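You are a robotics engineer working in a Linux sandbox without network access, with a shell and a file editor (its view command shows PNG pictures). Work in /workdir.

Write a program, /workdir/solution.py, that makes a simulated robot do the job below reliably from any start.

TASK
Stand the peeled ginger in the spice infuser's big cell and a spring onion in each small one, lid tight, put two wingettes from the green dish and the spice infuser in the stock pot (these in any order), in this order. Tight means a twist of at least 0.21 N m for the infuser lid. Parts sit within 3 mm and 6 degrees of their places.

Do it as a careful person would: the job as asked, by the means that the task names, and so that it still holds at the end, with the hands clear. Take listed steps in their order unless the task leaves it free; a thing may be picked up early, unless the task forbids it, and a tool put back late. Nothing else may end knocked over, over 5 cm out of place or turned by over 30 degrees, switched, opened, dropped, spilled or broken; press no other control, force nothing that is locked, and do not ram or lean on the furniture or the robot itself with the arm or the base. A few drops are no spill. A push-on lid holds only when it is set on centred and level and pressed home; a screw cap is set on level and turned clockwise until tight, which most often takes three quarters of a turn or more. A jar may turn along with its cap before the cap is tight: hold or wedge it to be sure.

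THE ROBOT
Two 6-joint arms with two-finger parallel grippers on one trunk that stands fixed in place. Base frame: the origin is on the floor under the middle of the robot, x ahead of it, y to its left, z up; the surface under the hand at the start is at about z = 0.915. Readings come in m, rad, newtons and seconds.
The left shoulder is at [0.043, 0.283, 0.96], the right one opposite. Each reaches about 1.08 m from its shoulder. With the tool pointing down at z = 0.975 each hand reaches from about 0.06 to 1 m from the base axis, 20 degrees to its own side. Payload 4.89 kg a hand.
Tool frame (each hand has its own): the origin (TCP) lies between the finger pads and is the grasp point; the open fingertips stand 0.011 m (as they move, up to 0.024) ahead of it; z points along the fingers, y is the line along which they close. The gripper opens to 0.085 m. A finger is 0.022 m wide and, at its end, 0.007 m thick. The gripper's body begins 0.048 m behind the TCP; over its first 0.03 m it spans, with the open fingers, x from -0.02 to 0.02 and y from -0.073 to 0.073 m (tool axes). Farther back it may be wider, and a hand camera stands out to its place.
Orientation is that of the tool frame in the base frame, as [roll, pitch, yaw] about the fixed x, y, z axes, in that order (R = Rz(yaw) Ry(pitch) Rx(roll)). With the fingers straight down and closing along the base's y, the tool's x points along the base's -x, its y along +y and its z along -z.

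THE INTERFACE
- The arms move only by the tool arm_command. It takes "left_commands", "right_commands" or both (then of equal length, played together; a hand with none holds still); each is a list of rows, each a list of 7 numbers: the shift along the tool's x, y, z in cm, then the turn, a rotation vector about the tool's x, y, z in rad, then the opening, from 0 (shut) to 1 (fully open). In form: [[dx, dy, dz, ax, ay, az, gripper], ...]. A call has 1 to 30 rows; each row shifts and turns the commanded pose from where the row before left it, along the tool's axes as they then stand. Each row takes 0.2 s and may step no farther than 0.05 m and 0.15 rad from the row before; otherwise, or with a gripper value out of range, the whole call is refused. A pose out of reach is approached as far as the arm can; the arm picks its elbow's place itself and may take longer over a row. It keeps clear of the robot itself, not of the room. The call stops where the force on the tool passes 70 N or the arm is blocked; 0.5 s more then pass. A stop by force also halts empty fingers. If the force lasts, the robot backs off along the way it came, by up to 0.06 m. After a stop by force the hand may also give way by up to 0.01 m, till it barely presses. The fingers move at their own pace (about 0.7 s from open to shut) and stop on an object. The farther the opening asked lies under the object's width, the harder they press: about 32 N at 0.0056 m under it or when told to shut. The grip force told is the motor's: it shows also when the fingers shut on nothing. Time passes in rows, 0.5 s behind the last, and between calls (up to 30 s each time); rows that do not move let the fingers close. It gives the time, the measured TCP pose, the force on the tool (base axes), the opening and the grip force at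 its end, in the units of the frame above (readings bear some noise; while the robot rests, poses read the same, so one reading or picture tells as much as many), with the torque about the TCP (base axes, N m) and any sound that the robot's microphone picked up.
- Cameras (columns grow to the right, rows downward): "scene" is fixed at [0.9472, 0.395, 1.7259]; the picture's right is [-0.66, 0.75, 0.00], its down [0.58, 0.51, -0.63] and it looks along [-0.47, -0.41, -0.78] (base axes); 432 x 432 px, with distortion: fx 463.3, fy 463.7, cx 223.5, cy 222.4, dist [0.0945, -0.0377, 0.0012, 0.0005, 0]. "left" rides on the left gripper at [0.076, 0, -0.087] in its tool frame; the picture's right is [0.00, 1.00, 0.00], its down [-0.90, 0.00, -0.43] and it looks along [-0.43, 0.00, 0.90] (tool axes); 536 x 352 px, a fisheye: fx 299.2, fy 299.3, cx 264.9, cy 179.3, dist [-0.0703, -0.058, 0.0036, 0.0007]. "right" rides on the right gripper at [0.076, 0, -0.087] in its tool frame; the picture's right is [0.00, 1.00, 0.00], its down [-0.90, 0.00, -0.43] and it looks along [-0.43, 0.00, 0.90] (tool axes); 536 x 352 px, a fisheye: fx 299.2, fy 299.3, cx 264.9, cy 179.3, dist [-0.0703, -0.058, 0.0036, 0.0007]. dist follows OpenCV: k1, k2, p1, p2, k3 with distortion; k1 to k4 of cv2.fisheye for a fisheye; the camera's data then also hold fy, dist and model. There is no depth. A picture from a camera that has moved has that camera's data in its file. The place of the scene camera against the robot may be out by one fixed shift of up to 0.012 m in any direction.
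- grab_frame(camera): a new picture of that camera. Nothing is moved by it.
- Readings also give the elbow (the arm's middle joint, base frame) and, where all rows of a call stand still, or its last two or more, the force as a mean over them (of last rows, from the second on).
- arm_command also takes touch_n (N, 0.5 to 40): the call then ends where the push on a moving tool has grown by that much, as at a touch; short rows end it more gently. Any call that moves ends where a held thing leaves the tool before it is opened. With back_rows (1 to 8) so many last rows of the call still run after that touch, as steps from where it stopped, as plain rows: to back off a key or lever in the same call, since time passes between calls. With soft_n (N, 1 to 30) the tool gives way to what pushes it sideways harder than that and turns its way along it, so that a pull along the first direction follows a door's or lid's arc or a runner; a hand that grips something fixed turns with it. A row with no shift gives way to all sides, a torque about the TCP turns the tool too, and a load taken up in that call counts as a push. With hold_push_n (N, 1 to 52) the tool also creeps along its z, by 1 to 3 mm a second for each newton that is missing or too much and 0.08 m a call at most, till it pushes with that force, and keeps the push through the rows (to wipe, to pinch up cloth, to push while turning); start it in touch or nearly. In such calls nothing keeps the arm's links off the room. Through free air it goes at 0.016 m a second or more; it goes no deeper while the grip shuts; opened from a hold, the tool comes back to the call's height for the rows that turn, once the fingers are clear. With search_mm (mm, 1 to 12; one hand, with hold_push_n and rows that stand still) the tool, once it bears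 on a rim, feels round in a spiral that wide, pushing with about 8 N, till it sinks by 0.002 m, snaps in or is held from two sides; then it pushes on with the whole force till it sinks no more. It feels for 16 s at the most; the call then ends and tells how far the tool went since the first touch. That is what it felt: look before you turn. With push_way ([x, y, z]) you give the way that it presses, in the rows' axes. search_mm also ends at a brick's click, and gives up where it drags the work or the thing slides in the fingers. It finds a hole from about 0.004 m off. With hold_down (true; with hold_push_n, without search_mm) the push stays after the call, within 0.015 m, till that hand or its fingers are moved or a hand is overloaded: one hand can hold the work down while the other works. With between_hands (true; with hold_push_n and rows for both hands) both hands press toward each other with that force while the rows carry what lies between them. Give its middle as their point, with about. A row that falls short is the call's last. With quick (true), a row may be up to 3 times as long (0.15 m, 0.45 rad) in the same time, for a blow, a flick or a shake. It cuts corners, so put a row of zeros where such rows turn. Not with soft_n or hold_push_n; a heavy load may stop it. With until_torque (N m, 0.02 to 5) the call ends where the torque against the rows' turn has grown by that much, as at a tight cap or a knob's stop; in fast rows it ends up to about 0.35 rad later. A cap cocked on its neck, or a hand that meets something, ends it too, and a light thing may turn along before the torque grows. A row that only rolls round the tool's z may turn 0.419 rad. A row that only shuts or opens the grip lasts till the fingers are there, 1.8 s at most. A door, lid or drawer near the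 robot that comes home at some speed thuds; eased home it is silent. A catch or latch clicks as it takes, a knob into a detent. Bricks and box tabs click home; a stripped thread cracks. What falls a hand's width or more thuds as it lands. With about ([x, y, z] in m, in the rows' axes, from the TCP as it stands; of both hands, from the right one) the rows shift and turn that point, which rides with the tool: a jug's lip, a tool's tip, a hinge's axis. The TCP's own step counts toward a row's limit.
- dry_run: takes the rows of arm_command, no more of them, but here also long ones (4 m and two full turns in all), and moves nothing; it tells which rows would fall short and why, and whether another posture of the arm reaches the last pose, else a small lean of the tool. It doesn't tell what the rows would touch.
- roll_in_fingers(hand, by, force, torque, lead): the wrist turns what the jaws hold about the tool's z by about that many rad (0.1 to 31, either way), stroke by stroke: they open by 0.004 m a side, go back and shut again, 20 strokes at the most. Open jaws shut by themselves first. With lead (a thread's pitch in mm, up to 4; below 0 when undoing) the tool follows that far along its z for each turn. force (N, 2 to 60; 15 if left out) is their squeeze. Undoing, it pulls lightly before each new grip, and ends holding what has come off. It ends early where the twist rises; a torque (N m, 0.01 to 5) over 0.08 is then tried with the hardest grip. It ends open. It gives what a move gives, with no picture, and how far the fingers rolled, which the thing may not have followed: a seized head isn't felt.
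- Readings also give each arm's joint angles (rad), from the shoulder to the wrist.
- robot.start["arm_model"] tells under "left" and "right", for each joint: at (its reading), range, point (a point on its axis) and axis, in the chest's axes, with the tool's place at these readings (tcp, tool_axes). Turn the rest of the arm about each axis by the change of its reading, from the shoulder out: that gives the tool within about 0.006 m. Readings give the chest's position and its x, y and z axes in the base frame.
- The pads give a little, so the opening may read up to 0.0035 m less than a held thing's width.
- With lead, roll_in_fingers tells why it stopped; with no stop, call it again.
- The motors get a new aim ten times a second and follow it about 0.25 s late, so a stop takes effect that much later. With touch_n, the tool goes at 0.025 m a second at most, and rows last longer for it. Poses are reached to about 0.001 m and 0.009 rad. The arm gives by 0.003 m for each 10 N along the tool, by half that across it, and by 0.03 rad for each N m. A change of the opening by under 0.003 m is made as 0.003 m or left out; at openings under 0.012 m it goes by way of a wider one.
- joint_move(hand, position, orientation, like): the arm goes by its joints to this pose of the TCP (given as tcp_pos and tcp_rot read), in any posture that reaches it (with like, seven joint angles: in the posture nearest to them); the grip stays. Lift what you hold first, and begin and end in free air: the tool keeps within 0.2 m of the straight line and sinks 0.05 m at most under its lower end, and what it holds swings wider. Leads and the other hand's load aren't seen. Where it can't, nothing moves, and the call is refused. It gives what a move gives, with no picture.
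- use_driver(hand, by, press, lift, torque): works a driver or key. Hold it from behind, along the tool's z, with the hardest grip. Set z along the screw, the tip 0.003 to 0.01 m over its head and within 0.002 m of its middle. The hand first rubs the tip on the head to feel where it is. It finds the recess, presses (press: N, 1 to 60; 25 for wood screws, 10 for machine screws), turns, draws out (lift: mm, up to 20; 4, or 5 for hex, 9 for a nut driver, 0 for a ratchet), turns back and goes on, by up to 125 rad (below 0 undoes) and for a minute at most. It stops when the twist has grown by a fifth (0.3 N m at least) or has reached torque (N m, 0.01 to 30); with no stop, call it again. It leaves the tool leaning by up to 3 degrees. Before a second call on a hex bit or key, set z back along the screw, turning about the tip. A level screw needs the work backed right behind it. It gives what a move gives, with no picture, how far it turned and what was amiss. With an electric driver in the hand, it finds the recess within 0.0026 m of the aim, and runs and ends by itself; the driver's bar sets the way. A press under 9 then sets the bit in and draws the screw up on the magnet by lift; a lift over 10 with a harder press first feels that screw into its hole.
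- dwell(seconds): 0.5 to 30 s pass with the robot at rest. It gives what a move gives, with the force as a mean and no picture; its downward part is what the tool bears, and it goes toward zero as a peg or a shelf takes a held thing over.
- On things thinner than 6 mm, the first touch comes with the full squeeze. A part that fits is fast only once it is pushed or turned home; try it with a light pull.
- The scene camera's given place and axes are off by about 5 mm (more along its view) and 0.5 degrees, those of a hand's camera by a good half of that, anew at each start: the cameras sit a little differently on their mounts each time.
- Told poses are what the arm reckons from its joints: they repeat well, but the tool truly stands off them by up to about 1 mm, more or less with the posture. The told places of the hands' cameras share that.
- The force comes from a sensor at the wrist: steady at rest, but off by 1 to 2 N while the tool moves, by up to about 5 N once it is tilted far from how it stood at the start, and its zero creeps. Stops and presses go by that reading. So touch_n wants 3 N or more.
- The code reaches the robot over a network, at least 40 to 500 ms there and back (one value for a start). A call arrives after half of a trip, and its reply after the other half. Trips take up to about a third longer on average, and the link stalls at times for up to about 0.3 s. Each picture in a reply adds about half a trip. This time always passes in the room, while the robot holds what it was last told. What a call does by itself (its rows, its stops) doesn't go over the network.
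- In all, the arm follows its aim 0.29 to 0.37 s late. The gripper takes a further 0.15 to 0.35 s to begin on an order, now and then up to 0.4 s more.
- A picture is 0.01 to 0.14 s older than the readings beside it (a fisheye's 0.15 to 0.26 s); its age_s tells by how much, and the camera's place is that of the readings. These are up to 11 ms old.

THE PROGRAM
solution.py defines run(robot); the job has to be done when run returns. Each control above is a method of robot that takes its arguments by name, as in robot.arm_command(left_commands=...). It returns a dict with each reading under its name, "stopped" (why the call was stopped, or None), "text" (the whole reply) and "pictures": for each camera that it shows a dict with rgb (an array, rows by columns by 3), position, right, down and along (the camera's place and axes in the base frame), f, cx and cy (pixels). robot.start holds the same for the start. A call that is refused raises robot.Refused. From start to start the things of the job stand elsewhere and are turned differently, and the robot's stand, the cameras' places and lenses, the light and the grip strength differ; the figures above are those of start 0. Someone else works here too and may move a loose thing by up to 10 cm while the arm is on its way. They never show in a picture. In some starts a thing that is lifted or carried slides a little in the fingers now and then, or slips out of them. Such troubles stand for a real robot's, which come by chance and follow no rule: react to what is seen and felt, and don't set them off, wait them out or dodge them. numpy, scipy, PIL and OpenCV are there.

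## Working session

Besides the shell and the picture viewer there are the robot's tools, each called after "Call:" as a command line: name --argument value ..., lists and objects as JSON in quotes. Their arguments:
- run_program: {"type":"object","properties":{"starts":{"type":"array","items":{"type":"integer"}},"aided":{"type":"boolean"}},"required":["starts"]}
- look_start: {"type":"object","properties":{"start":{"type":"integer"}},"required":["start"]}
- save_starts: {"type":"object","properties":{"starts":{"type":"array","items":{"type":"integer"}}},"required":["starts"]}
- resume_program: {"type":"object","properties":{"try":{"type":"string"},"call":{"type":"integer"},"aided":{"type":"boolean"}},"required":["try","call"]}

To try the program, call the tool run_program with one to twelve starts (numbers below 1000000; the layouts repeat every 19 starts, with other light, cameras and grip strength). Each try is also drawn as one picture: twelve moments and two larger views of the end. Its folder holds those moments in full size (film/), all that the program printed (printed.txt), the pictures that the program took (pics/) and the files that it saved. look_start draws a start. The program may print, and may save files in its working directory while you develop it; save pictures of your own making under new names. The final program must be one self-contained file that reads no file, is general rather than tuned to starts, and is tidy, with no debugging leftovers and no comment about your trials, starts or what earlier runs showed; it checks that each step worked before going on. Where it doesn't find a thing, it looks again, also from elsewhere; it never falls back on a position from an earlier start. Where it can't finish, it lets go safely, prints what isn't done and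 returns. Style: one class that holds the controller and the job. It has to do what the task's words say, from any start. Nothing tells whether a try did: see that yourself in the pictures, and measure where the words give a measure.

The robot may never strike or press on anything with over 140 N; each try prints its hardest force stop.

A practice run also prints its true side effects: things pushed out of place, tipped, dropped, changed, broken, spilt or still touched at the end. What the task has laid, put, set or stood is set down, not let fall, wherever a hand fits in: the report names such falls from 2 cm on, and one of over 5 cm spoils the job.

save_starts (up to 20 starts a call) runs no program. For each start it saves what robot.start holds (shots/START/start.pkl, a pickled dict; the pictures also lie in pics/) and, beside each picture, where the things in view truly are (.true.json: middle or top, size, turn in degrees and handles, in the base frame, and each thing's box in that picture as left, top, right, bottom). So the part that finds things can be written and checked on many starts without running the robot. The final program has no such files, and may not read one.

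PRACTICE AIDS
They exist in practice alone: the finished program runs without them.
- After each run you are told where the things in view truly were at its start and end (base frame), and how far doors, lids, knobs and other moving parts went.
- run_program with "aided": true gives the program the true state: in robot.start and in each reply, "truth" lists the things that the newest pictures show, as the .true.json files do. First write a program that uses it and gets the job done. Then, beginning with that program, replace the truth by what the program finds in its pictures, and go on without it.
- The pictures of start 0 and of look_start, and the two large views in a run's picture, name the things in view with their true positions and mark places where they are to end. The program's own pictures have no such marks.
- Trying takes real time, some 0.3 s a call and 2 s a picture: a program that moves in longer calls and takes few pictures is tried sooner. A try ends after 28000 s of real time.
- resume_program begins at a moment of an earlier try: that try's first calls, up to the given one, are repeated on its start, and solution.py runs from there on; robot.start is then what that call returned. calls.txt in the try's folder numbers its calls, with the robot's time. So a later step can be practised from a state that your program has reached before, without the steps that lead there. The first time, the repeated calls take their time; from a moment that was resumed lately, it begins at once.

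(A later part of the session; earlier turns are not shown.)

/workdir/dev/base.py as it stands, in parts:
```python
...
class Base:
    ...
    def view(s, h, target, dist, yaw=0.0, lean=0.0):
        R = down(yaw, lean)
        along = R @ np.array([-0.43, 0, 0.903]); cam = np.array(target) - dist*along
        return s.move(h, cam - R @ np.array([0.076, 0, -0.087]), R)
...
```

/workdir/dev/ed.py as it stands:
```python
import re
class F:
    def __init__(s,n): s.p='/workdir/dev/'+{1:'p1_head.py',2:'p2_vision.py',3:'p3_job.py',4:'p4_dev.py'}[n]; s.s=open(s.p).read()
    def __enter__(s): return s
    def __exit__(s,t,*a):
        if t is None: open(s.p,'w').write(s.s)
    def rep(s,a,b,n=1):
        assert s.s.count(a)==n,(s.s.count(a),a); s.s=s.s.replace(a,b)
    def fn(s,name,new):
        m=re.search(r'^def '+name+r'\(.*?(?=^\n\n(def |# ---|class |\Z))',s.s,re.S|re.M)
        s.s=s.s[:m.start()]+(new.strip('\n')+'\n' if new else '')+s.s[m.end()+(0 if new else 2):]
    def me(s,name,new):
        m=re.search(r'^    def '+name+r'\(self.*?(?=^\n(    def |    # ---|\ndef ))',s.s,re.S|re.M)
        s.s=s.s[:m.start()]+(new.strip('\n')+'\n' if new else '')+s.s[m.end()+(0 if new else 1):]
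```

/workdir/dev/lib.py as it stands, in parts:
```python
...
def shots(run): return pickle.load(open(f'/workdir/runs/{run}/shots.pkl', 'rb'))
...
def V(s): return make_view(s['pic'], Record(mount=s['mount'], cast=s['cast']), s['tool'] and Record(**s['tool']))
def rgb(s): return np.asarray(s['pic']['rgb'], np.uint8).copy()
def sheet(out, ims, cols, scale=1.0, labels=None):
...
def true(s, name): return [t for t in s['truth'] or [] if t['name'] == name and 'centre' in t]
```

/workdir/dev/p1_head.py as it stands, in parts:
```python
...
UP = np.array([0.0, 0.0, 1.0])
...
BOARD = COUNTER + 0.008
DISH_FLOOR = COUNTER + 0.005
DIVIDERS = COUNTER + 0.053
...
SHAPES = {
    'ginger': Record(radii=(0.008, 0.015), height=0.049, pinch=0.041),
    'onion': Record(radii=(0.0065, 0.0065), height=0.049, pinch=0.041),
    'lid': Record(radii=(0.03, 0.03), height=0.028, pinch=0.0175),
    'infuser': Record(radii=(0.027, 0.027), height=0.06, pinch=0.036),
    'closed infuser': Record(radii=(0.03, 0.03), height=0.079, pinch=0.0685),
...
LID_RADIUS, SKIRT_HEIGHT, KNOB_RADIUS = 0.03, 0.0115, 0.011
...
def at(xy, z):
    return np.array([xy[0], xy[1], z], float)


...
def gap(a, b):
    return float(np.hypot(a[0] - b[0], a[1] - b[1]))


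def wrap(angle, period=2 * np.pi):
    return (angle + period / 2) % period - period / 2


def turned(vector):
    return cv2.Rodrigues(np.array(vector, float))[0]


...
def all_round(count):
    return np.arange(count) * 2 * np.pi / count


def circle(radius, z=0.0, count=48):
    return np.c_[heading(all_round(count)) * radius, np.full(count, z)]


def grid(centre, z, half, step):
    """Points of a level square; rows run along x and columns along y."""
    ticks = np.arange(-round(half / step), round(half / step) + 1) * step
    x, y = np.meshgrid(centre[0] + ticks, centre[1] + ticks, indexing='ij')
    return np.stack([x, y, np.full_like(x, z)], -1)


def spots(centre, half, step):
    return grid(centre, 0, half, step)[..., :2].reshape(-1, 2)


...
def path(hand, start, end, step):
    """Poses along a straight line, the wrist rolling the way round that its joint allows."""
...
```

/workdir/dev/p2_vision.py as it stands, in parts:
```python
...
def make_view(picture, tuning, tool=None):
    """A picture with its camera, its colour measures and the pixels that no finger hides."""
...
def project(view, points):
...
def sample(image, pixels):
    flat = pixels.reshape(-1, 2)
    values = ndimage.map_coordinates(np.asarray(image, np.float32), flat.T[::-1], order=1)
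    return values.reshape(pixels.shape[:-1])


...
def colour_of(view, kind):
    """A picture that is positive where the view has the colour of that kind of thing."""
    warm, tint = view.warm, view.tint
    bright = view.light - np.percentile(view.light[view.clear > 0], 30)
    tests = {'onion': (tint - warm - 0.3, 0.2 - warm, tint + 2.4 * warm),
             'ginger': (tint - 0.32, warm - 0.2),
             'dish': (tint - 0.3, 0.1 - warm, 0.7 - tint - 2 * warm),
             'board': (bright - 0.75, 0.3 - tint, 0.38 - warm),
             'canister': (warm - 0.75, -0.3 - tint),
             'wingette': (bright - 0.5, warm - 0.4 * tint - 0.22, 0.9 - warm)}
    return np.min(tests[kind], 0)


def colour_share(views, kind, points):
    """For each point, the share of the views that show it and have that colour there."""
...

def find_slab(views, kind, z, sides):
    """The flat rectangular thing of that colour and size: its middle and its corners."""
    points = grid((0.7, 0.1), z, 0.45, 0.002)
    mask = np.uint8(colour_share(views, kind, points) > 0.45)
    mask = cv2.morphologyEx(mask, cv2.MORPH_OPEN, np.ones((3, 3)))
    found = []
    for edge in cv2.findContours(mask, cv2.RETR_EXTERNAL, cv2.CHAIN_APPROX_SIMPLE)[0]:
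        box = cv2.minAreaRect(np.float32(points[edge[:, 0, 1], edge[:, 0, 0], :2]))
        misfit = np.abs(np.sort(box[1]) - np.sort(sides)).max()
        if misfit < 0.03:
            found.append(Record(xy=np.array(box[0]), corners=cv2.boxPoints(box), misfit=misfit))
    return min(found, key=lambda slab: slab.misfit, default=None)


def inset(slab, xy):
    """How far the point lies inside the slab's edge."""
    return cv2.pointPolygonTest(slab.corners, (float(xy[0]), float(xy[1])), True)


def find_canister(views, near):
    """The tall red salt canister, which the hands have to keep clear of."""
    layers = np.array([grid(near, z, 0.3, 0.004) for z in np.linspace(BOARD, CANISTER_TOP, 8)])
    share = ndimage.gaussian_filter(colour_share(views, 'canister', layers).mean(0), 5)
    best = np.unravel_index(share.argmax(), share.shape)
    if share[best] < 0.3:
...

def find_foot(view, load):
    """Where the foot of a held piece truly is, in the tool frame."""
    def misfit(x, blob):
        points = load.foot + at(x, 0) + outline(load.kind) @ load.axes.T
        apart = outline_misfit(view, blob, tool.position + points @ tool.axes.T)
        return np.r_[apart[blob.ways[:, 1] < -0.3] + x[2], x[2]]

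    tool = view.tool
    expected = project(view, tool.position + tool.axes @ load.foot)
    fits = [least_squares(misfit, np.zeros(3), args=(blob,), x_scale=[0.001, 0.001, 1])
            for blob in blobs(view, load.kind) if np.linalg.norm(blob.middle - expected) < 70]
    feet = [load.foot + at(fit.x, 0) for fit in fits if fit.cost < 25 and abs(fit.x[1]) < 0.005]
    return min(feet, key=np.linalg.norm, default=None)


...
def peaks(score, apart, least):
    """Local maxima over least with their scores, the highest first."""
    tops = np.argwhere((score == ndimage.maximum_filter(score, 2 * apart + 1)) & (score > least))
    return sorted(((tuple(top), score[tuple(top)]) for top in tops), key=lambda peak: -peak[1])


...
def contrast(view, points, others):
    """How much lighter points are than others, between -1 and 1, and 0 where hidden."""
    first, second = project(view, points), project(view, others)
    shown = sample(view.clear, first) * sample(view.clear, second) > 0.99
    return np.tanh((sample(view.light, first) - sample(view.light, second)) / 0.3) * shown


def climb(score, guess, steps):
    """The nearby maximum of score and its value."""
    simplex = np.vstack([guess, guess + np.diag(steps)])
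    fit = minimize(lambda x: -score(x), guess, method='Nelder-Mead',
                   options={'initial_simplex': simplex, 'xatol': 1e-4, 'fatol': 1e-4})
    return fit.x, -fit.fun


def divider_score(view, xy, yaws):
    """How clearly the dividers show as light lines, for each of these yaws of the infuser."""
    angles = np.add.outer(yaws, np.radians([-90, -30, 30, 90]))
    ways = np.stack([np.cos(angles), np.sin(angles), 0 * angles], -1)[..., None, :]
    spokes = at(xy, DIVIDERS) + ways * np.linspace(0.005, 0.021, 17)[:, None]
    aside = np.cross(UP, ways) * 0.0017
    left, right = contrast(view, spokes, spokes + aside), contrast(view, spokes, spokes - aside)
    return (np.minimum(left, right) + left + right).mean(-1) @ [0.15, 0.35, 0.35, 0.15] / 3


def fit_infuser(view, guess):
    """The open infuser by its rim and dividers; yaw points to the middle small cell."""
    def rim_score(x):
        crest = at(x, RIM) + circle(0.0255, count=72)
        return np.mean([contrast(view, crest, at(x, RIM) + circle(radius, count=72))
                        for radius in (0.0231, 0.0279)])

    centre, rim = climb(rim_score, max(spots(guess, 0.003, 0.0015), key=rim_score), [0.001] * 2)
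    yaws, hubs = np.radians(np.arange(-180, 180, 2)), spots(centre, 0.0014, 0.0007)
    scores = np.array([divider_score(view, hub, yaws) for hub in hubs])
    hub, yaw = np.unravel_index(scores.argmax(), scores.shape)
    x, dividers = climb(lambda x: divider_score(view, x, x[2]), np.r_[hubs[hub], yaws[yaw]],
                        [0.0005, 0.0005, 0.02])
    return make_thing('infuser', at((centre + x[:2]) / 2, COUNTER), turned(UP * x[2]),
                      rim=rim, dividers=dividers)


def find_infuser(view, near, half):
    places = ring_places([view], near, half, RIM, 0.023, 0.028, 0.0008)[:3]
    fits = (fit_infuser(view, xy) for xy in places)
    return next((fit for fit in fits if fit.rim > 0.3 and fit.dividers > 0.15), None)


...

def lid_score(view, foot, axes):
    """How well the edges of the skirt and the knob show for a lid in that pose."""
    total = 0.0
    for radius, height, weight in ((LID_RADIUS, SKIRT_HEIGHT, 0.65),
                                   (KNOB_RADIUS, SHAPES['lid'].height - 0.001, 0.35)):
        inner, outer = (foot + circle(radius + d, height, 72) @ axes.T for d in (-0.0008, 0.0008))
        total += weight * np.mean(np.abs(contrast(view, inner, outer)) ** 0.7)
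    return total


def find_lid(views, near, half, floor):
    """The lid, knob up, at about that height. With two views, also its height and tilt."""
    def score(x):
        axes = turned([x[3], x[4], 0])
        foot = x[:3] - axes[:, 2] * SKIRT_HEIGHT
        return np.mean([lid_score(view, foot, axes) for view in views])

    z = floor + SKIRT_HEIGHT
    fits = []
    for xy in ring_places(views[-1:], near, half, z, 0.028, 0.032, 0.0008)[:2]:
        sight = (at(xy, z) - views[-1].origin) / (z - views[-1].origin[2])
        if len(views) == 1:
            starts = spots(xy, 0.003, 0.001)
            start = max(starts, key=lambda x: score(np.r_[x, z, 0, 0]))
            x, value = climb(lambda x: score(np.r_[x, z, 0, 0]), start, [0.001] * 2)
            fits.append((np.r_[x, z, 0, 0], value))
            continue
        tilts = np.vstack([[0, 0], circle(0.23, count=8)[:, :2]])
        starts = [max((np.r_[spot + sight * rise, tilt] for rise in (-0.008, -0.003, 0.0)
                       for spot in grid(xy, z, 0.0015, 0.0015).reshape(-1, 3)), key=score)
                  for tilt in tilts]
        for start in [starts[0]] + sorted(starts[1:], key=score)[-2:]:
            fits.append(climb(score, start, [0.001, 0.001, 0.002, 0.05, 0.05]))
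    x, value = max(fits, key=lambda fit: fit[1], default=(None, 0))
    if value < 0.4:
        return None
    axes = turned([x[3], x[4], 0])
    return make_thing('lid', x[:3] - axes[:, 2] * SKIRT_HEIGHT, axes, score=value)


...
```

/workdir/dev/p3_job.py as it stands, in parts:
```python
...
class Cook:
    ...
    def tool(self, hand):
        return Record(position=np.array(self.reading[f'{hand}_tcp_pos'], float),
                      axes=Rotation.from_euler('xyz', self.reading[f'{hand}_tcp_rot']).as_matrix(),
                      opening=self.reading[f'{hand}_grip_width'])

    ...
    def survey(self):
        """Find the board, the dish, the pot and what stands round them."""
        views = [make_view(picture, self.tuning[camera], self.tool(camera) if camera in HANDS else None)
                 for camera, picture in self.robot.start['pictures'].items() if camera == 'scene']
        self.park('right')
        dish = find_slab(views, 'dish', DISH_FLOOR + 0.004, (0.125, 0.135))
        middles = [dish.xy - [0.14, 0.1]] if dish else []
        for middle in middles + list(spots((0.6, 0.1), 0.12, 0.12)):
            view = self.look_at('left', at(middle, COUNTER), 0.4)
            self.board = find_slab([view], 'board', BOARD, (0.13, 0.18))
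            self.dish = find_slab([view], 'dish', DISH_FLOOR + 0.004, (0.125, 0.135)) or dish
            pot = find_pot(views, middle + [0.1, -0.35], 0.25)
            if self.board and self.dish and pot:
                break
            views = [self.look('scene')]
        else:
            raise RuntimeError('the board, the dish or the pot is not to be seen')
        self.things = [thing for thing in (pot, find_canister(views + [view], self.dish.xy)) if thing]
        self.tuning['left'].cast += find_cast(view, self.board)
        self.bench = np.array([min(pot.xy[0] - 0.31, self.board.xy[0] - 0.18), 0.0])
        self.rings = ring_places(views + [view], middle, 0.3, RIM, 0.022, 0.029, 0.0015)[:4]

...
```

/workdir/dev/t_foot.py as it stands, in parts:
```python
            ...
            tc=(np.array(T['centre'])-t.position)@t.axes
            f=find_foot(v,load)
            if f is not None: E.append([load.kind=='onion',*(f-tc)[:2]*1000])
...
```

View /tmp/s.png

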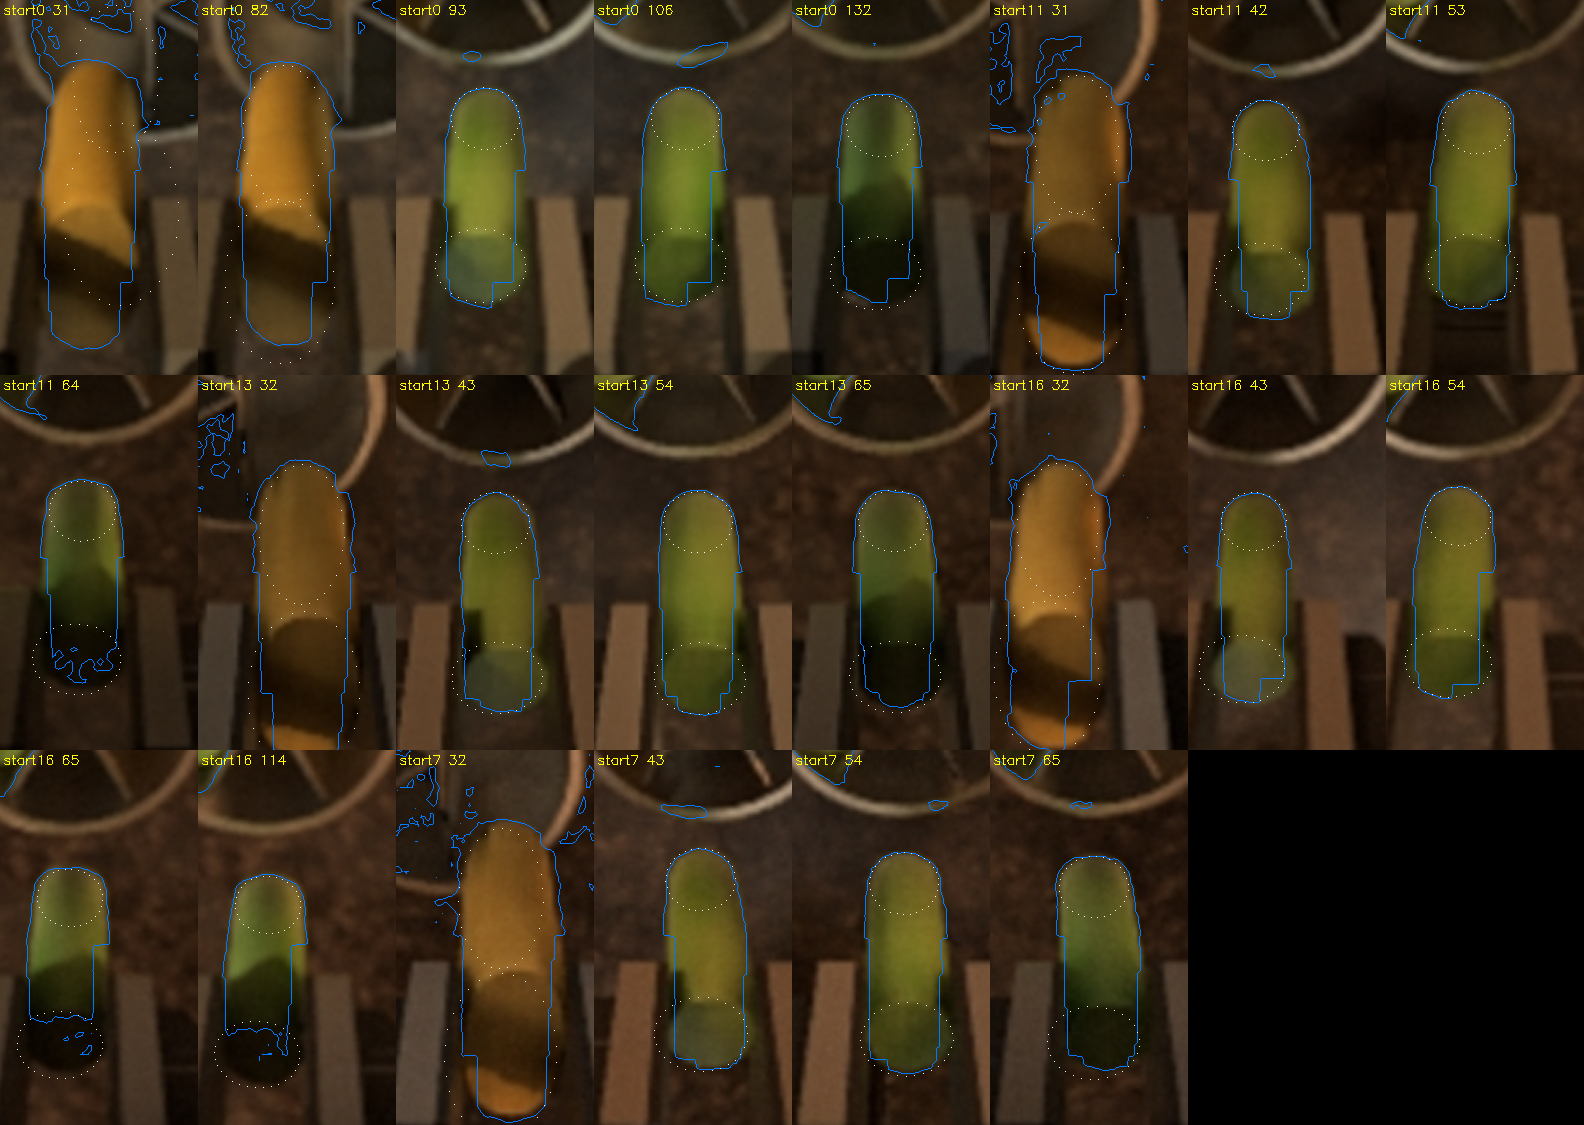

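```bash
cd /workdir && python3 - <<'EOF'
exec(open('dev/lib.py').read())
ims=[];L=[]
for r in ('014_start0','014_start7','014_start11','014_start13','014_start16'):
    for s in shots(r):
        if s['n']>45 or 'calib' in s['tag']: continue
        v=V(s)
        for T in true(s,'peeled ginger piece'):
            p=project(v,np.array(T['centre'])+[0,0,0.02])
            if sample(v.clear,p)<0.9: continue
            c=np.int32(p)
            print(r,s['n'],s['tag'],'tint %.2f warm %.2f light %.2f'%(sample(v.tint,p),sample(v.warm,p),sample(v.light,p)),'bg tint',np.percentile(v.tint[v.clear>0],[50,90]).round(2), 'bg warm',np.percentile(v.warm[v.clear>0],[50,90]).round(2))
EOF
```

```text
014_start0 3 survey tint 0.51 warm 0.29 light 4.70 bg tint [0.11 0.25] bg warm [0.24 0.35]
014_start0 13 bring_infuser tint 0.60 warm 0.30 light 4.84 bg tint [0.19 0.3 ] bg warm [0.25 0.34]
014_start0 27 pick/fill/fill_infuser tint 0.64 warm 0.31 light 4.85 bg tint [0.17 0.77] bg warm [0.21 0.37]
014_start0 31 fill/fill_infuser tint 0.82 warm 0.41 light 3.52 bg tint [0.17 0.28] bg warm [0.26 0.33]
014_start7 3 survey tint 0.46 warm 0.42 light 4.79 bg tint [0.01 0.14] bg warm [0.4  0.53]
014_start7 13 bring_infuser tint 0.56 warm 0.29 light 4.69 bg tint [0.16 0.26] bg warm [0.28 0.38]
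014_start7 28 pick/fill/fill_infuser tint 0.71 warm 0.30 light 4.82 bg tint [0.16 0.63] bg warm [0.27 0.41]
014_start7 32 fill/fill_infuser tint 0.67 warm 0.32 light 3.79 bg tint [0.16 0.29] bg warm [0.3  0.39]
014_start7 37 view_infuser/fill_infuser tint 0.71 warm 0.40 light 4.49 bg tint [0.15 0.27] bg warm [0.3  0.39]
014_start7 43 fill/fill_infuser tint 0.60 warm 0.34 light 4.72 bg tint [0.14 0.28] bg warm [0.27 0.38]
014_start11 3 survey tint 0.59 warm 0.38 light 4.89 bg tint [0.08 0.2 ] bg warm [0.38 0.51]
014_start11 13 bring_infuser tint 0.50 warm 0.30 light 4.59 bg tint [0.13 0.23] bg warm [0.29 0.38]
014_start11 27 pick/fill/fill_infuser tint 0.64 warm 0.30 light 4.78 bg tint [0.12 0.48] bg warm [0.28 0.41]
014_start11 31 fill/fill_infuser tint 0.73 warm 0.42 light 3.35 bg tint [0.15 0.28] bg warm [0.3 0.4]
014_start11 36 view_infuser/fill_infuser tint 0.71 warm 0.37 light 4.58 bg tint [0.12 0.27] bg warm [0.32 0.42]
014_start11 42 fill/fill_infuser tint 0.59 warm 0.31 light 4.79 bg tint [0.12 0.27] bg warm [0.29 0.41]
014_start13 3 survey tint 0.58 warm 0.40 light 4.82 bg tint [0.07 0.18] bg warm [0.36 0.48]
014_start13 13 bring_infuser tint 0.49 warm 0.30 light 4.63 bg tint [0.12 0.2 ] bg warm [0.26 0.36]
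014_start13 15 seek/bring_infuser tint 0.64 warm 0.34 light 4.58 bg tint [0.11 0.22] bg warm [0.27 0.41]
014_start13 28 pick/fill/fill_infuser tint 0.63 warm 0.30 light 4.74 bg tint [0.12 0.51] bg warm [0.26 0.38]
014_start13 32 fill/fill_infuser tint 0.66 warm 0.34 light 3.70 bg tint [0.11 0.21] bg warm [0.27 0.34]
014_start13 37 view_infuser/fill_infuser tint 0.64 warm 0.35 light 4.63 bg tint [0.11 0.2 ] bg warm [0.29 0.37]
014_start13 43 fill/fill_infuser tint 0.61 warm 0.34 light 4.64 bg tint [0.09 0.19] bg warm [0.24 0.34]
014_start16 3 survey tint 0.51 warm 0.39 light 5.05 bg tint [0.03 0.15] bg warm [0.39 0.5 ]
014_start16 13 bring_infuser tint 0.57 warm 0.28 light 4.95 bg tint [0.12 0.22] bg warm [0.28 0.39]
014_start16 28 pick/fill/fill_infuser tint 0.62 warm 0.30 light 5.02 bg tint [0.12 0.44] bg warm [0.28 0.4 ]
014_start16 32 fill/fill_infuser tint 0.60 warm 0.32 light 4.05 bg tint [0.12 0.23] bg warm [0.3  0.38]
014_start16 37 view_infuser/fill_infuser tint 0.62 warm 0.33 light 4.91 bg tint [0.11 0.22] bg warm [0.32 0.41]
014_start16 43 fill/fill_infuser tint 0.62 warm 0.33 light 4.83 bg tint [0.1  0.21] bg warm [0.28 0.38]
```

```bash
cd /workdir && python3 - <<'EOF'
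exec(open('dev/ed.py').read())
with F(2) as f:
    f.rep("'ginger': (tint - 0.32, warm - 0.2)","'ginger': (tint - 0.38, warm - 0.2)")
    f.fn('find_foot','''
def find_foot(view, load):
    """Where the foot of a held piece truly is in the tool frame, by the edge of its colour."""
    def tint(shift, margin):
        ring = circle(np.add(SHAPES[load.kind].radii, margin)) @ load.axes.T
        points = load.foot + at(shift, 0) + ring[ring[:, 0] > 0]
        return sample(view.tint, project(view, view.tool.position + points @ view.tool.axes.T))

    def score(shift):
        return tint(shift, -0.0012).mean() - tint(shift, 0.0012).mean()

    shift, value = climb(score, max(spots((0, 0), 0.008, 0.002) * [1, 0.3], key=score), [0.001] * 2)
    return load.foot + at(shift, 0) if value > 0.1 else None
''')
EOF
python3 dev/t_foot.py 013 014
cat > dev/t_lid.py <<'EOF'
exec(open('/workdir/dev/lib.py').read())
runs=sorted(sum([glob.glob(f'/workdir/runs/{p}*') for p in sys.argv[1:]],[]))
def parts(view,foot,axes):
    out=[]
    for radius, height in ((LID_RADIUS, SKIRT_HEIGHT),(KNOB_RADIUS, 0.027)):
        inner, outer = (foot + circle(radius + d, height, 72) @ axes.T for d in (-0.0008, 0.0008))
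        a, b = (foot + circle(radius, height, 72) @ turned(UP*d/radius).T @ axes.T for d in (-0.0008, 0.0008))
        out+=[np.mean(np.abs(contrast(view, inner, outer)) ** 0.7),np.mean(np.abs(contrast(view, a, b)) ** 0.7)]
    br=sample(view.light,project(view,foot+circle(0.021,0.014))).mean()-np.percentile(view.light[view.clear>0],30)
    return np.round(out+[br],2)
for r in runs:
    r=os.path.basename(r)
    for s in shots(r):
        T=true(s,'infuser lid')
        if not T or s['cam']=='scene' or 'calib' in s['tag'] or 'fill_inf' in s['tag']: continue
        v=V(s); c=np.array(T[0]['centre']); z=c[2]-0.014
        if sample(v.clear,project(v,c))<0.5 and not s['load']: continue
        l=find_lid([v],c[:2],0.008,z); w=find_lid([v],c[:2]+[0.03,0.05],0.13,z)
        print(r[4:],s['n'],s['tag'][:22],'d %.2f'%np.linalg.norm(v.origin-c),l and (((l.xy-c[:2])*1000).round(1),round(l.score,2),parts(v,l.foot,l.axes)), '' if w is None or gap(w.xy,c)<0.01 else ('FALSE',round(w.score,2),parts(v,w.foot,w.axes)), 'MISS' if w is None else '')
EOF
python3 dev/t_lid.py 014
```

```text
013_start2 32 ginger true [-0.4 -0.2 40. ] 1 est [-0.9 -0.2 64.9]
013_start2 43 onion true [ 1.7 -0.6 40.2] 1 est [ 2.  -0.9 65.4]
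013_start2 56 onion true [ 1.7 -0.  40.6] 1 est [ 1.9  0.1 65.1]
013_start2 67 onion true [ 2.2 -0.4 40.4] 1 est [ 1.6  0.9 64.9]
014_start0 31 ginger true [ 0.8  1.2 40.3] 1 est [-0.9 -0.1 65.2]
014_start0 82 ginger true [-1.5  1.4 43.6] 0 est [-1.2 -0.2 65.2]
014_start0 93 onion true [ 2.6  0.8 39.9] 0 est [ 2.4  0.2 64.6]
014_start0 106 onion true [ 1.4  0.5 40.3] 1 est [ 2.9  0.7 65.2]
014_start0 132 onion true [ 1.3 -0.3 40.7] 1 est [ 1.7  0.3 64.9]
014_start11 31 ginger true [-0.8 -0.6 39.9] 0 est [ 0.  -0.5 64.5]
014_start11 42 onion true [ 3.2  0.3 40.2] 1 est [ 1.7 -2.2 64.7]
014_start11 53 onion true [ 4.4  0.7 40.7] 1 est [ 3.3  1.5 65.5]
014_start11 64 onion true [ 1.6 -0.2 41.4] 1 est [ 1.2  0.7 65.6]
014_start13 32 ginger true [-0.3 -0.5 40.4] 1 est [-1.1 -0.7 64.2]
014_start13 43 onion true [ 1.   0.4 41.1] 0 est [ 1.2 -0.4 65.5]
014_start13 54 onion true [ 1.8 -0.7 40.4] 1 est [ 1.6  0.4 64.8]
014_start13 65 onion true [ 1.9 -0.1 41.6] 1 est [ 1.8 -0.3 65.6]
014_start16 32 ginger true [ 0.3  0.3 39.8] 1 est [-0.2 -0.4 64.7]
014_start16 43 onion true [ 1.8 -1.  39.9] 1 est [ 0.2 -1.4 64.9]
014_start16 54 onion true [ 2.6 -0.9 40.6] 0 est [ 3.   0.7 64.9]
014_start16 65 onion true [ 2.6  0.  41. ] 1 est [ 1.3 -1.  65.2]
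014_start16 114 onion true [ 0.6  0.1 39.9] 1 est [ 0.1  1.8 64.7]
014_start7 32 ginger true [-0.4 -0.8 40.8] 1 est [-0.7 -0.6 64.9]
014_start7 43 onion true [ 2.1 -0.  40. ] 1 est [ 2.2 -1.1 65. ]
014_start7 54 onion true [ 0.8 -0.3 40.3] 1 est [ 2.   0.5 65.3]
014_start7 65 onion true [ 1.  -0.9 40.5] 2 est [ 0.6 -2.8 65.7]
0 [ 0.     -0.3779 -0.4984] [0.     0.7642 0.6549] [0.     1.714  1.5748]
1 [ 1.     -0.192   0.0156] [0.     0.8054 1.1353] [1.     1.5653 2.4813]
start0 3 survey d 0.40 None ('FALSE', 0.46, array([0.52, 0.28, 0.35, 0.35, 0.76], dtype=float32)) 
start0 13 bring_infuser d 0.26 (array([ 0.4, -1.3]), 0.48, array([0.5 , 0.15, 0.43, 0.25, 1.26], dtype=float32))  
start0 139 pick/put_lid_on d 0.19 (array([-0.3,  0.2]), 0.55, array([0.52, 0.15, 0.59, 0.38, 1.62], dtype=float32)) ('FALSE', 0.57, array([ 0.58,  0.4 ,  0.54,  0.5 , -0.4 ], dtype=float32)) 
start0 141 pick/put_lid_on d 0.18 (array([-0.5,  0.4]), 0.53, array([0.5 , 0.15, 0.59, 0.37, 1.66], dtype=float32)) ('FALSE', 0.56, array([ 0.59,  0.38,  0.52,  0.47, -0.39], dtype=float32)) 
start0 150 pick/put_lid_on d 0.18 (array([-0.7,  0.4]), 0.51, array([0.48, 0.16, 0.56, 0.38, 1.68], dtype=float32)) ('FALSE', 0.56, array([ 0.56,  0.38,  0.55,  0.51, -0.34], dtype=float32)) 
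start0 159 pick/put_lid_on d 0.18 (array([-0.5,  0.2]), 0.53, array([0.5 , 0.16, 0.58, 0.37, 1.68], dtype=float32)) ('FALSE', 0.57, array([ 0.57,  0.39,  0.58,  0.5 , -0.38], dtype=float32)) 
start0 168 pick/put_lid_on d 0.18 (array([-0.5,  0.5]), 0.5, array([0.47, 0.18, 0.57, 0.39, 1.66], dtype=float32)) ('FALSE', 0.57, array([ 0.58,  0.38,  0.56,  0.5 , -0.4 ], dtype=float32)) 
start0 177 pick/put_lid_on d 0.18 (array([-0.2,  0.6]), 0.52, array([0.48, 0.16, 0.59, 0.38, 1.68], dtype=float32)) ('FALSE', 0.56, array([ 0.55,  0.37,  0.57,  0.52, -0.38], dtype=float32)) 
start11 3 survey d 0.40 (array([ 4.1, -1.9]), 0.55, array([0.67, 0.17, 0.33, 0.2 , 1.17], dtype=float32))  
start11 13 bring_infuser d 0.26 (array([ 0.6, -1. ]), 0.66, array([0.74, 0.19, 0.51, 0.38, 1.12], dtype=float32))  
start11 15 seek/bring_infuser d 0.34 (array([-1.3, -2.3]), 0.52, array([0.63, 0.2 , 0.31, 0.19, 1.32], dtype=float32))  
start11 73 pick/put_lid_on d 0.17 (array([-2. ,  0.1]), 0.61, array([0.65, 0.31, 0.55, 0.36, 1.26], dtype=float32))  
start11 77 put_lid_on/<module> d 0.14 (array([ 0.3, -0.4]), 0.48, array([0.58, 0.17, 0.29, 0.29, 0.91], dtype=float32))  
start11 89 view_closed/tighten d 0.17 (array([ 0.4, -1.6]), 0.8, array([0.89, 0.22, 0.63, 0.34, 1.65], dtype=float32))  
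start11 96 view_closed/tighten d 0.17 (array([-0.2, -0.7]), 0.84, array([0.89, 0.23, 0.73, 0.46, 1.51], dtype=float32))  
start11 116 view_pot/stow_infuser d 0.48 (array([-0.3, -0. ]), 0.56, array([0.6 , 0.2 , 0.5 , 0.26, 1.19], dtype=float32))  
start11 118 pick/stow_infuser d 0.19 (array([ 0.2, -0.5]), 0.81, array([0.91, 0.22, 0.63, 0.41, 1.47], dtype=float32))  
start11 139 view_pot/stow_wingette d 0.35 (array([3.5, 0.2]), 0.65, array([0.66, 0.2 , 0.62, 0.27, 0.88], dtype=float32))  
start11 163 view_pot/stow_wingette d 0.35 (array([ 3.1, -0.4]), 0.66, array([0.65, 0.2 , 0.69, 0.31, 0.88], dtype=float32))  
start13 3 survey d 0.41 (array([-0.5,  4. ]), 0.57, array([0.69, 0.2 , 0.34, 0.27, 1.14], dtype=float32))  
start13 13 bring_infuser d 0.26 (array([-0.6,  1.1]), 0.63, array([0.72, 0.23, 0.47, 0.36, 1.22], dtype=float32))  
start13 72 pick/put_lid_on d 0.16 (array([0., 3.]), 0.66, array([0.75, 0.33, 0.5 , 0.31, 1.38], dtype=float32))  
start13 76 put_lid_on/<module> d 0.14 (array([-0.7,  0.7]), 0.49, array([0.62, 0.2 , 0.25, 0.26, 0.81], dtype=float32))  
start13 88 view_closed/tighten d 0.17 (array([0.6, 1.2]), 0.84, array([0.92, 0.24, 0.69, 0.37, 1.26], dtype=float32))  
start13 95 view_closed/tighten d 0.17 (array([0.2, 1.6]), 0.84, array([0.93, 0.27, 0.67, 0.46, 1.24], dtype=float32))  
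start13 115 view_pot/stow_infuser d 0.55 (array([0.1, 0.9]), 0.58, array([0.63, 0.16, 0.49, 0.21, 1.22], dtype=float32))  
start13 117 pick/stow_infuser d 0.18 (array([0.7, 0.5]), 0.85, array([0.95, 0.22, 0.66, 0.38, 1.35], dtype=float32))  
start13 139 view_pot/stow_wingette d 0.35 (array([0.5, 0.6]), 0.61, array([0.67, 0.15, 0.51, 0.31, 0.9 ], dtype=float32))  
start13 164 view_pot/stow_wingette d 0.35 (array([0. , 0.9]), 0.61, array([0.67, 0.16, 0.49, 0.3 , 0.89], dtype=float32))  
start16 3 survey d 0.40 (array([ 6. , -0.9]), 0.42, array([0.49, 0.12, 0.27, 0.28, 1.26], dtype=float32)) ('FALSE', 0.44, array([0.49, 0.26, 0.34, 0.32, 1.13], dtype=float32)) 
start16 13 bring_infuser d 0.26 (array([-0.3,  0.8]), 0.49, array([0.51, 0.15, 0.45, 0.3 , 1.21], dtype=float32))  
start16 121 pick/put_lid_on d 0.19 (array([ 0.1, -0.7]), 0.6, array([0.63, 0.19, 0.54, 0.37, 1.58], dtype=float32))  
start16 123 pick/put_lid_on d 0.19 (array([-0.1, -0.1]), 0.59, array([0.62, 0.19, 0.55, 0.34, 1.59], dtype=float32))  
start16 132 pick/put_lid_on d 0.19 (array([-0.1,  0. ]), 0.58, array([0.62, 0.2 , 0.51, 0.36, 1.61], dtype=float32)) ('FALSE', 0.6, array([ 0.59,  0.37,  0.61,  0.58, -0.25], dtype=float32)) 
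start16 134 pick/put_lid_on d 0.19 (array([ 0.5, -0.1]), 0.61, array([0.63, 0.18, 0.55, 0.36, 1.66], dtype=float32))  
start16 136 pick/put_lid_on d 0.19 (array([-0.9, -1.9]), 0.59, array([0.6 , 0.2 , 0.55, 0.32, 1.59], dtype=float32))  
start16 145 pick/put_lid_on d 0.19 (array([ 0.1, -0.3]), 0.61, array([0.63, 0.19, 0.57, 0.35, 1.6 ], dtype=float32))  
start16 147 pick/put_lid_on d 0.19 (array([-0.4, -1.7]), 0.61, array([0.65, 0.19, 0.53, 0.32, 1.62], dtype=float32))  
start16 149 pick/put_lid_on d 0.19 (array([-0.3, -0.7]), 0.58, array([0.61, 0.21, 0.54, 0.37, 1.6 ], dtype=float32))  
start16 151 pick/put_lid_on d 0.19 (array([ 0.3, -0.2]), 0.61, array([0.62, 0.19, 0.58, 0.34, 1.63], dtype=float32))  
start16 153 pick/put_lid_on d 0.19 (array([ 0.8, -1.5]), 0.6, array([0.62, 0.18, 0.56, 0.37, 1.63], dtype=float32))  
start16 155 pick/put_lid_on d 0.19 (array([-0.9, -2.4]), 0.6, array([0.63, 0.19, 0.54, 0.34, 1.59], dtype=float32))  
start16 161 pick/put_lid_on d 0.19 (array([ 0.1, -0.6]), 0.63, array([0.65, 0.18, 0.59, 0.37, 1.6 ], dtype=float32))  
start16 163 pick/put_lid_on d 0.19 (array([-0.7, -2. ]), 0.59, array([0.62, 0.2 , 0.53, 0.32, 1.59], dtype=float32))  
start16 165 pick/put_lid_on d 0.20 (array([-0.5, -1.9]), 0.57, array([0.59, 0.2 , 0.53, 0.31, 1.65], dtype=float32))  
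start16 167 pick/put_lid_on d 0.19 (array([ 0.2, -0.6]), 0.6, array([0.61, 0.19, 0.57, 0.33, 1.63], dtype=float32))  
start16 169 pick/put_lid_on d 0.19 (array([-0.2, -0.8]), 0.6, array([0.61, 0.18, 0.57, 0.36, 1.6 ], dtype=float32)) ('FALSE', 0.59, array([ 0.6 ,  0.39,  0.56,  0.53, -0.31], dtype=float32)) 
start16 178 pick/put_lid_on d 0.19 (array([-0.1, -0.2]), 0.6, array([0.64, 0.19, 0.53, 0.36, 1.59], dtype=float32))  
start7 3 survey d 0.41 (array([-1.7, -0.8]), 0.52, array([0.63, 0.18, 0.33, 0.22, 1.02], dtype=float32))  
start7 13 bring_infuser d 0.26 (array([ 1.3, -1.3]), 0.58, array([0.67, 0.2 , 0.42, 0.21, 0.93], dtype=float32))  
start7 72 pick/put_lid_on d 0.16 (array([-0.9, -0. ]), 0.62, array([0.74, 0.34, 0.38, 0.25, 1.12], dtype=float32))  
start7 76 put_lid_on/<module> d 0.14 (array([ 0.7, -1.3]), 0.48, array([0.58, 0.3 , 0.3 , 0.24, 0.89], dtype=float32))  
start7 119 pick/put_lid_on d 0.16 (array([-1.5,  0.1]), 0.85, array([0.99, 0.27, 0.6 , 0.38, 1.2 ], dtype=float32))  
start7 123 put_lid_on/<module> d 0.14 (array([ 0.2, -0.8]), 0.51, array([0.67, 0.25, 0.23, 0.23, 0.83], dtype=float32))  
start7 135 view_closed/tighten d 0.17 (array([-0. , -0.4]), 0.86, array([0.95, 0.27, 0.68, 0.37, 1.45], dtype=float32))  
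start7 142 view_closed/tighten d 0.17 (array([-0.3,  0.5]), 0.86, array([0.97, 0.26, 0.67, 0.44, 1.38], dtype=float32))  
start7 162 view_pot/stow_infuser d 0.50 (array([ 2.8, -0.5]), 0.52, array([0.53, 0.18, 0.5 , 0.17, 1.08], dtype=float32))  
start7 164 pick/stow_infuser d 0.17 (array([-1.3,  2.3]), 0.84, array([0.95, 0.24, 0.64, 0.39, 1.48], dtype=float32))  
start7 194 view_pot/stow_wingette d 0.34 (array([0.2, 1.3]), 0.6, array([0.63, 0.17, 0.54, 0.3 , 0.9 ], dtype=float32))  
start7 218 view_pot/stow_wingette d 0.35 (array([0.2, 0.4]), 0.62, array([0.66, 0.15, 0.55, 0.28, 0.92], dtype=float32))  
```

```bash
cd /workdir && python3 - <<'EOF'
exec(open('dev/ed.py').read())
with F(2) as f:
    f.fn('find_foot','''
def find_foot(view, load):
    """Where the foot of a held piece truly is in the tool frame, by the edge of its colour."""
    def tint(margin):
        ring = circle(np.add(SHAPES[load.kind].radii, margin)) @ load.axes.T
        points = view.tool.position + (feet[:, None] + ring[ring[:, 0] > 0]) @ view.tool.axes.T
        return sample(view.tint, project(view, points)).mean(1)

    feet = load.foot + np.outer(np.linspace(-0.01, 0.01, 81), [1, 0, 0])
    edge = tint(-0.0012) - tint(0.0012)
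    return feet[edge.argmax()] if edge.max() > 0.1 else None
''')
    f.fn('find_slab','''
def find_slab(views, kind, z, sides):
    """The flat rectangular thing of that colour and size: its middle and its corners."""
    def corners(x, margin=0.0):
        halves = (np.array(sides) / 2 + margin) * [[1, 1], [-1, 1], [-1, -1], [1, -1]]
        return x[:2] + halves @ turned(UP * x[2])[:2, :2].T

    def share_along(corners):
        border = np.linspace(corners, np.roll(corners, 1, 0), 30)
        return sample(share, (border - points[0, 0, :2])[..., ::-1] / step).mean()

    def score(x):
        return share_along(corners(x, -0.004)) - share_along(corners(x, 0.004))

    step = 0.002
    points = grid((0.7, 0.1), z, 0.45, step)
    share = ndimage.gaussian_filter(colour_share(views, kind, points), 1.5)
    fits = []
    for spot, _ in peaks(ndimage.gaussian_filter(share, 0.03 / step), 30, 0.25)[:3]:
        starts = product(spots(points[spot], 0.024, 0.008), all_round(24) / 2)
        fits.append(climb(score, max((at(*start) for start in starts), key=score), [step, step, 0.05]))
    x, value = max(fits, key=lambda fit: fit[1], default=(None, 0))
    return Record(xy=x[:2], corners=np.float32(corners(x)), score=value) if value > 0.45 else None
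''')
    f.rep("return (np.minimum(left, right) + left + right).mean(-1) @ [0.15, 0.35, 0.35, 0.15] / 3","return (np.minimum(left, right) + left + right).mean((-1, -2)) / 3")
    f.rep("""    scores = np.array([divider_score(view, hub, yaws) for hub in hubs])
""","""    ginger = colour_share([view], 'ginger', at(centre, DIVIDERS) + circle(0.014, count=180))
    scores = (np.array([divider_score(view, hub, yaws) for hub in hubs])
              + 0.5 * ndimage.uniform_filter1d(ginger, 70, mode='wrap'))
""")
    f.fn('lid_score','''
def lid_score(view, foot, axes):
    """How much clearer edges show across the rims of the skirt and the knob than along them."""
    total = 0.0
    for radius, height, weight in ((LID_RADIUS, SKIRT_HEIGHT, 0.65),
                                   (KNOB_RADIUS, SHAPES['lid'].height - 0.001, 0.35)):
        rim = foot + circle(radius, height, 72) @ axes.T
        out = circle(0.0008, count=72) @ axes.T
        across, along = (np.mean(np.abs(contrast(view, rim - way, rim + way)) ** 0.7)
                         for way in (out, np.roll(out, 18, 0)))
        total += weight * (across - 0.7 * along)
    return total
''')
    f.rep("""0.028, 0.032, 0.0008)[:2]:
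""","""0.028, 0.032, 0.0008)[:3]:
        if colour_share(views[-1:], 'steel', at(xy, z) + circle(0.021)).mean() < 0.3:
            continue
""")
    f.rep("    if value < 0.4:\n        return None\n    axes","    if value < 0.27:\n        return None\n    axes")
    f.rep("             'canister': (warm","             'steel': (bright - 0.4, 0.4 - np.abs(tint)),\n             'canister': (warm")
EOF
python3 dev/t_lid.py 013 014 | sed 's/array//g; s/, dtype=float32//g' | awk '/MISS|FALSE|None|put_lid_on\/<|bring/'
cat > dev/t_slab.py <<'EOF'
exec(open('/workdir/dev/lib.py').read())
import json,time
for r in sorted(glob.glob('/workdir/runs/01[3-9]*/shots.pkl')):
    r=r.split('/')[-2]
    for s in shots(r):
        if s['tag'].startswith('survey'):
            v=V(s); t=time.time()
            out=[]
            for kind,name,z,sd in (('board','small white board',BOARD,(0.13,0.18)),('dish','green dish',DISH_FLOOR+0.004,(0.125,0.135))):
                b=find_slab([v],kind,z,sd); T=true(s,name)
                out.append(b and (round(b.score,2),T and ((b.xy-T[0]['centre'][:2])*1000).round(1)))
            print(r,out,T and T[0].get('size'),round(time.time()-t,1))
for n in range(39):
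    st=pickle.load(open(f'/workdir/shots/{n}/start.pkl','rb'))
    v=make_view(st['pictures']['scene'],Record(mount=np.zeros(6),cast=np.zeros(2)))
    print(n,[(lambda b:b and (round(b.score,2),b.xy.round(3)))(find_slab([v],k,z,sd)) for k,z,sd in (('board',BOARD,(0.13,0.18)),('dish',DISH_FLOOR+0.004,(0.125,0.135)))])
EOF
python3 dev/t_slab.py | sed 's/array//g'
cat > dev/t_inf.py <<'EOF'
exec(open('/workdir/dev/lib.py').read())
runs=sorted(sum([glob.glob(f'/workdir/runs/{p}*') for p in sys.argv[1:]],[]))
E=[]
for r in runs:
    r=os.path.basename(r)
    for s in shots(r):
        T=true(s,'spice infuser')
        if not T or not s['tag'].startswith(('view_inf','fill/','pick/bring','seek/bring','put_lid')): continue
        v=V(s); c=np.array(T[0]['centre'])
        i=find_infuser(v,c[:2],0.02)
        if i is None: print(r,s['n'],s['tag'],'MISS'); continue
        e=[*(i.xy-c[:2])*1000,np.degrees(wrap(i.yaw-np.radians(T[0]['yaw'])))]; E.append(e)
        alt=max(divider_score(v,i.xy,i.yaw+np.radians(np.r_[50:310:2])))
        if abs(e[2])>4 or i.dividers-alt<0.12: print(r,s['n'],s['tag'],np.round(e,1),round(i.dividers,2),round(alt,2))
E=np.array(E);print(len(E),E.mean(0),E.std(0),np.abs(E).max(0))
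EOF
python3 dev/t_inf.py 013 014
```

```text
start2 13 bring_infuser d 0.25 (([0.8, 1.3]), 0.42, ([0.64, 0.17, 0.44, 0.28, 1.3 ]))  
start2 78 put_lid_on/<module> d 0.14 (([1.1, 1.2]), 0.31, ([0.57, 0.21, 0.24, 0.22, 0.58]))  
start0 3 survey d 0.40 None  MISS
start0 13 bring_infuser d 0.26 (([ 0.4, -1.3]), 0.35, ([0.5 , 0.15, 0.43, 0.25, 1.26]))  
start11 13 bring_infuser d 0.26 (([ 0.6, -1.1]), 0.48, ([0.73, 0.18, 0.52, 0.37, 1.12]))  
start11 15 seek/bring_infuser d 0.34 (([-1.4, -2.5]), 0.38, ([0.64, 0.2 , 0.3 , 0.19, 1.32]))  
start11 77 put_lid_on/<module> d 0.14 (([ 0.2, -0.5]), 0.34, ([0.58, 0.17, 0.29, 0.29, 0.92]))  
start13 13 bring_infuser d 0.26 (([-0.4,  0.9]), 0.44, ([0.71, 0.22, 0.46, 0.34, 1.22]))  
start13 76 put_lid_on/<module> d 0.14 (([-0.7,  0.6]), 0.34, ([0.62, 0.19, 0.24, 0.26, 0.81]))  
start16 13 bring_infuser d 0.26 (([-0.3,  0.3]), 0.35, ([0.49, 0.14, 0.48, 0.29, 1.22]))  
start7 13 bring_infuser d 0.26 (([ 2.1, -2. ]), 0.44, ([0.68, 0.18, 0.36, 0.21, 0.92]))  
start7 76 put_lid_on/<module> d 0.14 (([ 0.8, -0.8]), 0.31, ([0.57, 0.2 , 0.27, 0.24, 0.89]))  
start7 123 put_lid_on/<module> d 0.14 (([ 0.7, -0.5]), 0.36, ([0.65, 0.21, 0.24, 0.21, 0.83]))  
013_start2 [None, None] [0.125, 0.135, 0.012] 0.8
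014_start0 [(0.79, ([-1., -3.])), None] [0.125, 0.135, 0.012] 0.9
014_start11 [(0.72, ([ 4. , -1.5])), (0.51, ([ 4.3, -1.6]))] [0.125, 0.135, 0.012] 1.0
014_start13 [(0.72, ([-0.1,  3.4])), (0.57, ([1.5, 4.1]))] [0.125, 0.135, 0.012] 1.0
014_start16 [(0.79, ([7., 1.])), (0.53, ([5.5, 2.5]))] [0.125, 0.135, 0.012] 0.9
014_start7 [(0.74, ([-3., -1.])), (0.62, ([-1.7,  1.2]))] [0.125, 0.135, 0.012] 1.1
0 [(0.7, ([0.575, 0.17 ])), (0.59, ([0.725, 0.211]))]
1 [(0.66, ([0.593, 0.079])), (0.61, ([0.764, 0.116]))]
2 [(0.7, ([0.564, 0.113])), (0.64, ([0.721, 0.171]))]
3 [(0.68, ([0.536, 0.215])), (0.67, ([0.699, 0.26 ]))]
4 [(0.7, ([0.565, 0.126])), (0.68, ([0.714, 0.168]))]
5 [(0.73, ([0.615, 0.126])), (0.67, ([0.764, 0.169]))]
6 [(0.65, ([0.694, 0.19 ])), None]
7 [(0.58, ([0.669, 0.238])), (0.58, ([0.83, 0.28]))]
8 [(0.72, ([0.662, 0.119])), (0.63, ([0.827, 0.158]))]
9 [(0.67, ([0.775, 0.19 ])), (0.6, ([0.923, 0.233]))]
10 [(0.67, ([0.601, 0.219])), (0.65, ([0.764, 0.255]))]
11 [None, (0.61, ([0.91 , 0.308]))]
12 [None, (0.48, ([0.892, 0.241]))]
13 [(0.71, ([0.703, 0.126])), (0.65, ([0.864, 0.164]))]
14 [None, (0.62, ([0.82 , 0.181]))]
15 [(0.67, ([0.573, 0.172])), (0.69, ([0.721, 0.215]))]
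16 [(0.73, ([0.763, 0.118])), (0.64, ([0.912, 0.162]))]
17 [(0.64, ([0.651, 0.216])), (0.63, ([0.815, 0.264]))]
18 [(0.67, ([0.661, 0.222])), (0.66, ([0.83 , 0.268]))]
19 [(0.69, ([0.551, 0.174])), (0.67, ([0.701, 0.218]))]
20 [None, (0.52, ([0.78 , 0.129]))]
21 [(0.69, ([0.537, 0.102])), (0.67, ([0.694, 0.16 ]))]
22 [(0.65, ([0.515, 0.222])), (0.58, ([0.68 , 0.268]))]
23 [(0.69, ([0.549, 0.124])), (0.55, ([0.7  , 0.171]))]
24 [(0.7, ([0.621, 0.124])), (0.69, ([0.771, 0.167]))]
25 [(0.65, ([0.723, 0.178])), (0.61, ([0.886, 0.226]))]
26 [(0.6, ([0.659, 0.232])), (0.66, ([0.816, 0.273]))]
27 [None, None]
28 [None, (0.55, ([0.903, 0.218]))]
29 [(0.62, ([0.596, 0.24 ])), None]
30 [(0.63, ([0.753, 0.286])), (0.67, ([0.907, 0.327]))]
31 [(0.71, ([0.761, 0.174])), (0.64, ([0.916, 0.215]))]
32 [(0.65, ([0.705, 0.117])), (0.58, ([0.865, 0.156]))]
33 [None, None]
34 [(0.61, ([0.561, 0.161])), (0.55, ([0.71 , 0.205]))]
35 [(0.73, ([0.761, 0.124])), (0.69, ([0.908, 0.169]))]
36 [(0.63, ([0.65 , 0.217])), (0.6, ([0.815, 0.266]))]
37 [(0.73, ([0.667, 0.222])), (0.68, ([0.835, 0.266]))]
38 [(0.68, ([0.551, 0.16 ])), (0.67, ([0.702, 0.204]))]
014_start13 15 seek/bring_infuser [0.  0.8 0.4] 0.69 0.59
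014_start13 18 pick/bring_infuser [ -0.4   0.9 -60.3] 0.53 0.49
014_start13 26 view_infuser/fill_infuser [-0.4  0.8  0.5] 0.66 0.56
014_start13 32 fill/fill_infuser [ -0.6   0.6 -60.8] 0.64 0.6
014_start7 32 fill/fill_infuser [-0.7  0.3 -0.1] 0.68 0.67
76 [-0.5525  0.0474 -1.4335] [0.524  0.7838 9.7352] [ 1.7641  2.5185 60.8238]
```

```bash
cd /workdir && cat > dev/rect_inf.py <<'EOF'
exec(open('/workdir/dev/lib.py').read())
ims, L = [], []
for a in sys.argv[1:]:
    run, ns = a.split(':'); S = {s['n']: s for s in shots(run)}
    for n in ns.split(','):
        s=S[int(n)]; v=V(s); c=true(s,'spice infuser')[0]['centre']
        px=project(v,grid(c,DIVIDERS,0.035,0.00025))
        im=np.dstack([sample(rgb(s)[...,k],px) for k in range(3)]); im=np.uint8(255*np.clip(im/255*1.3,0,1)**0.7)
        ims.append(im[::-1,::-1]); L.append(f"{run} {n}")
sheet('/tmp/s.png', ims, 5, 1, L)
EOF
python3 dev/rect_inf.py 014_start13:15,18,26,32,37 014_start7:26,32,37,65,70 014_start16:17,26,59,65,119
```

```text
(no output)
```

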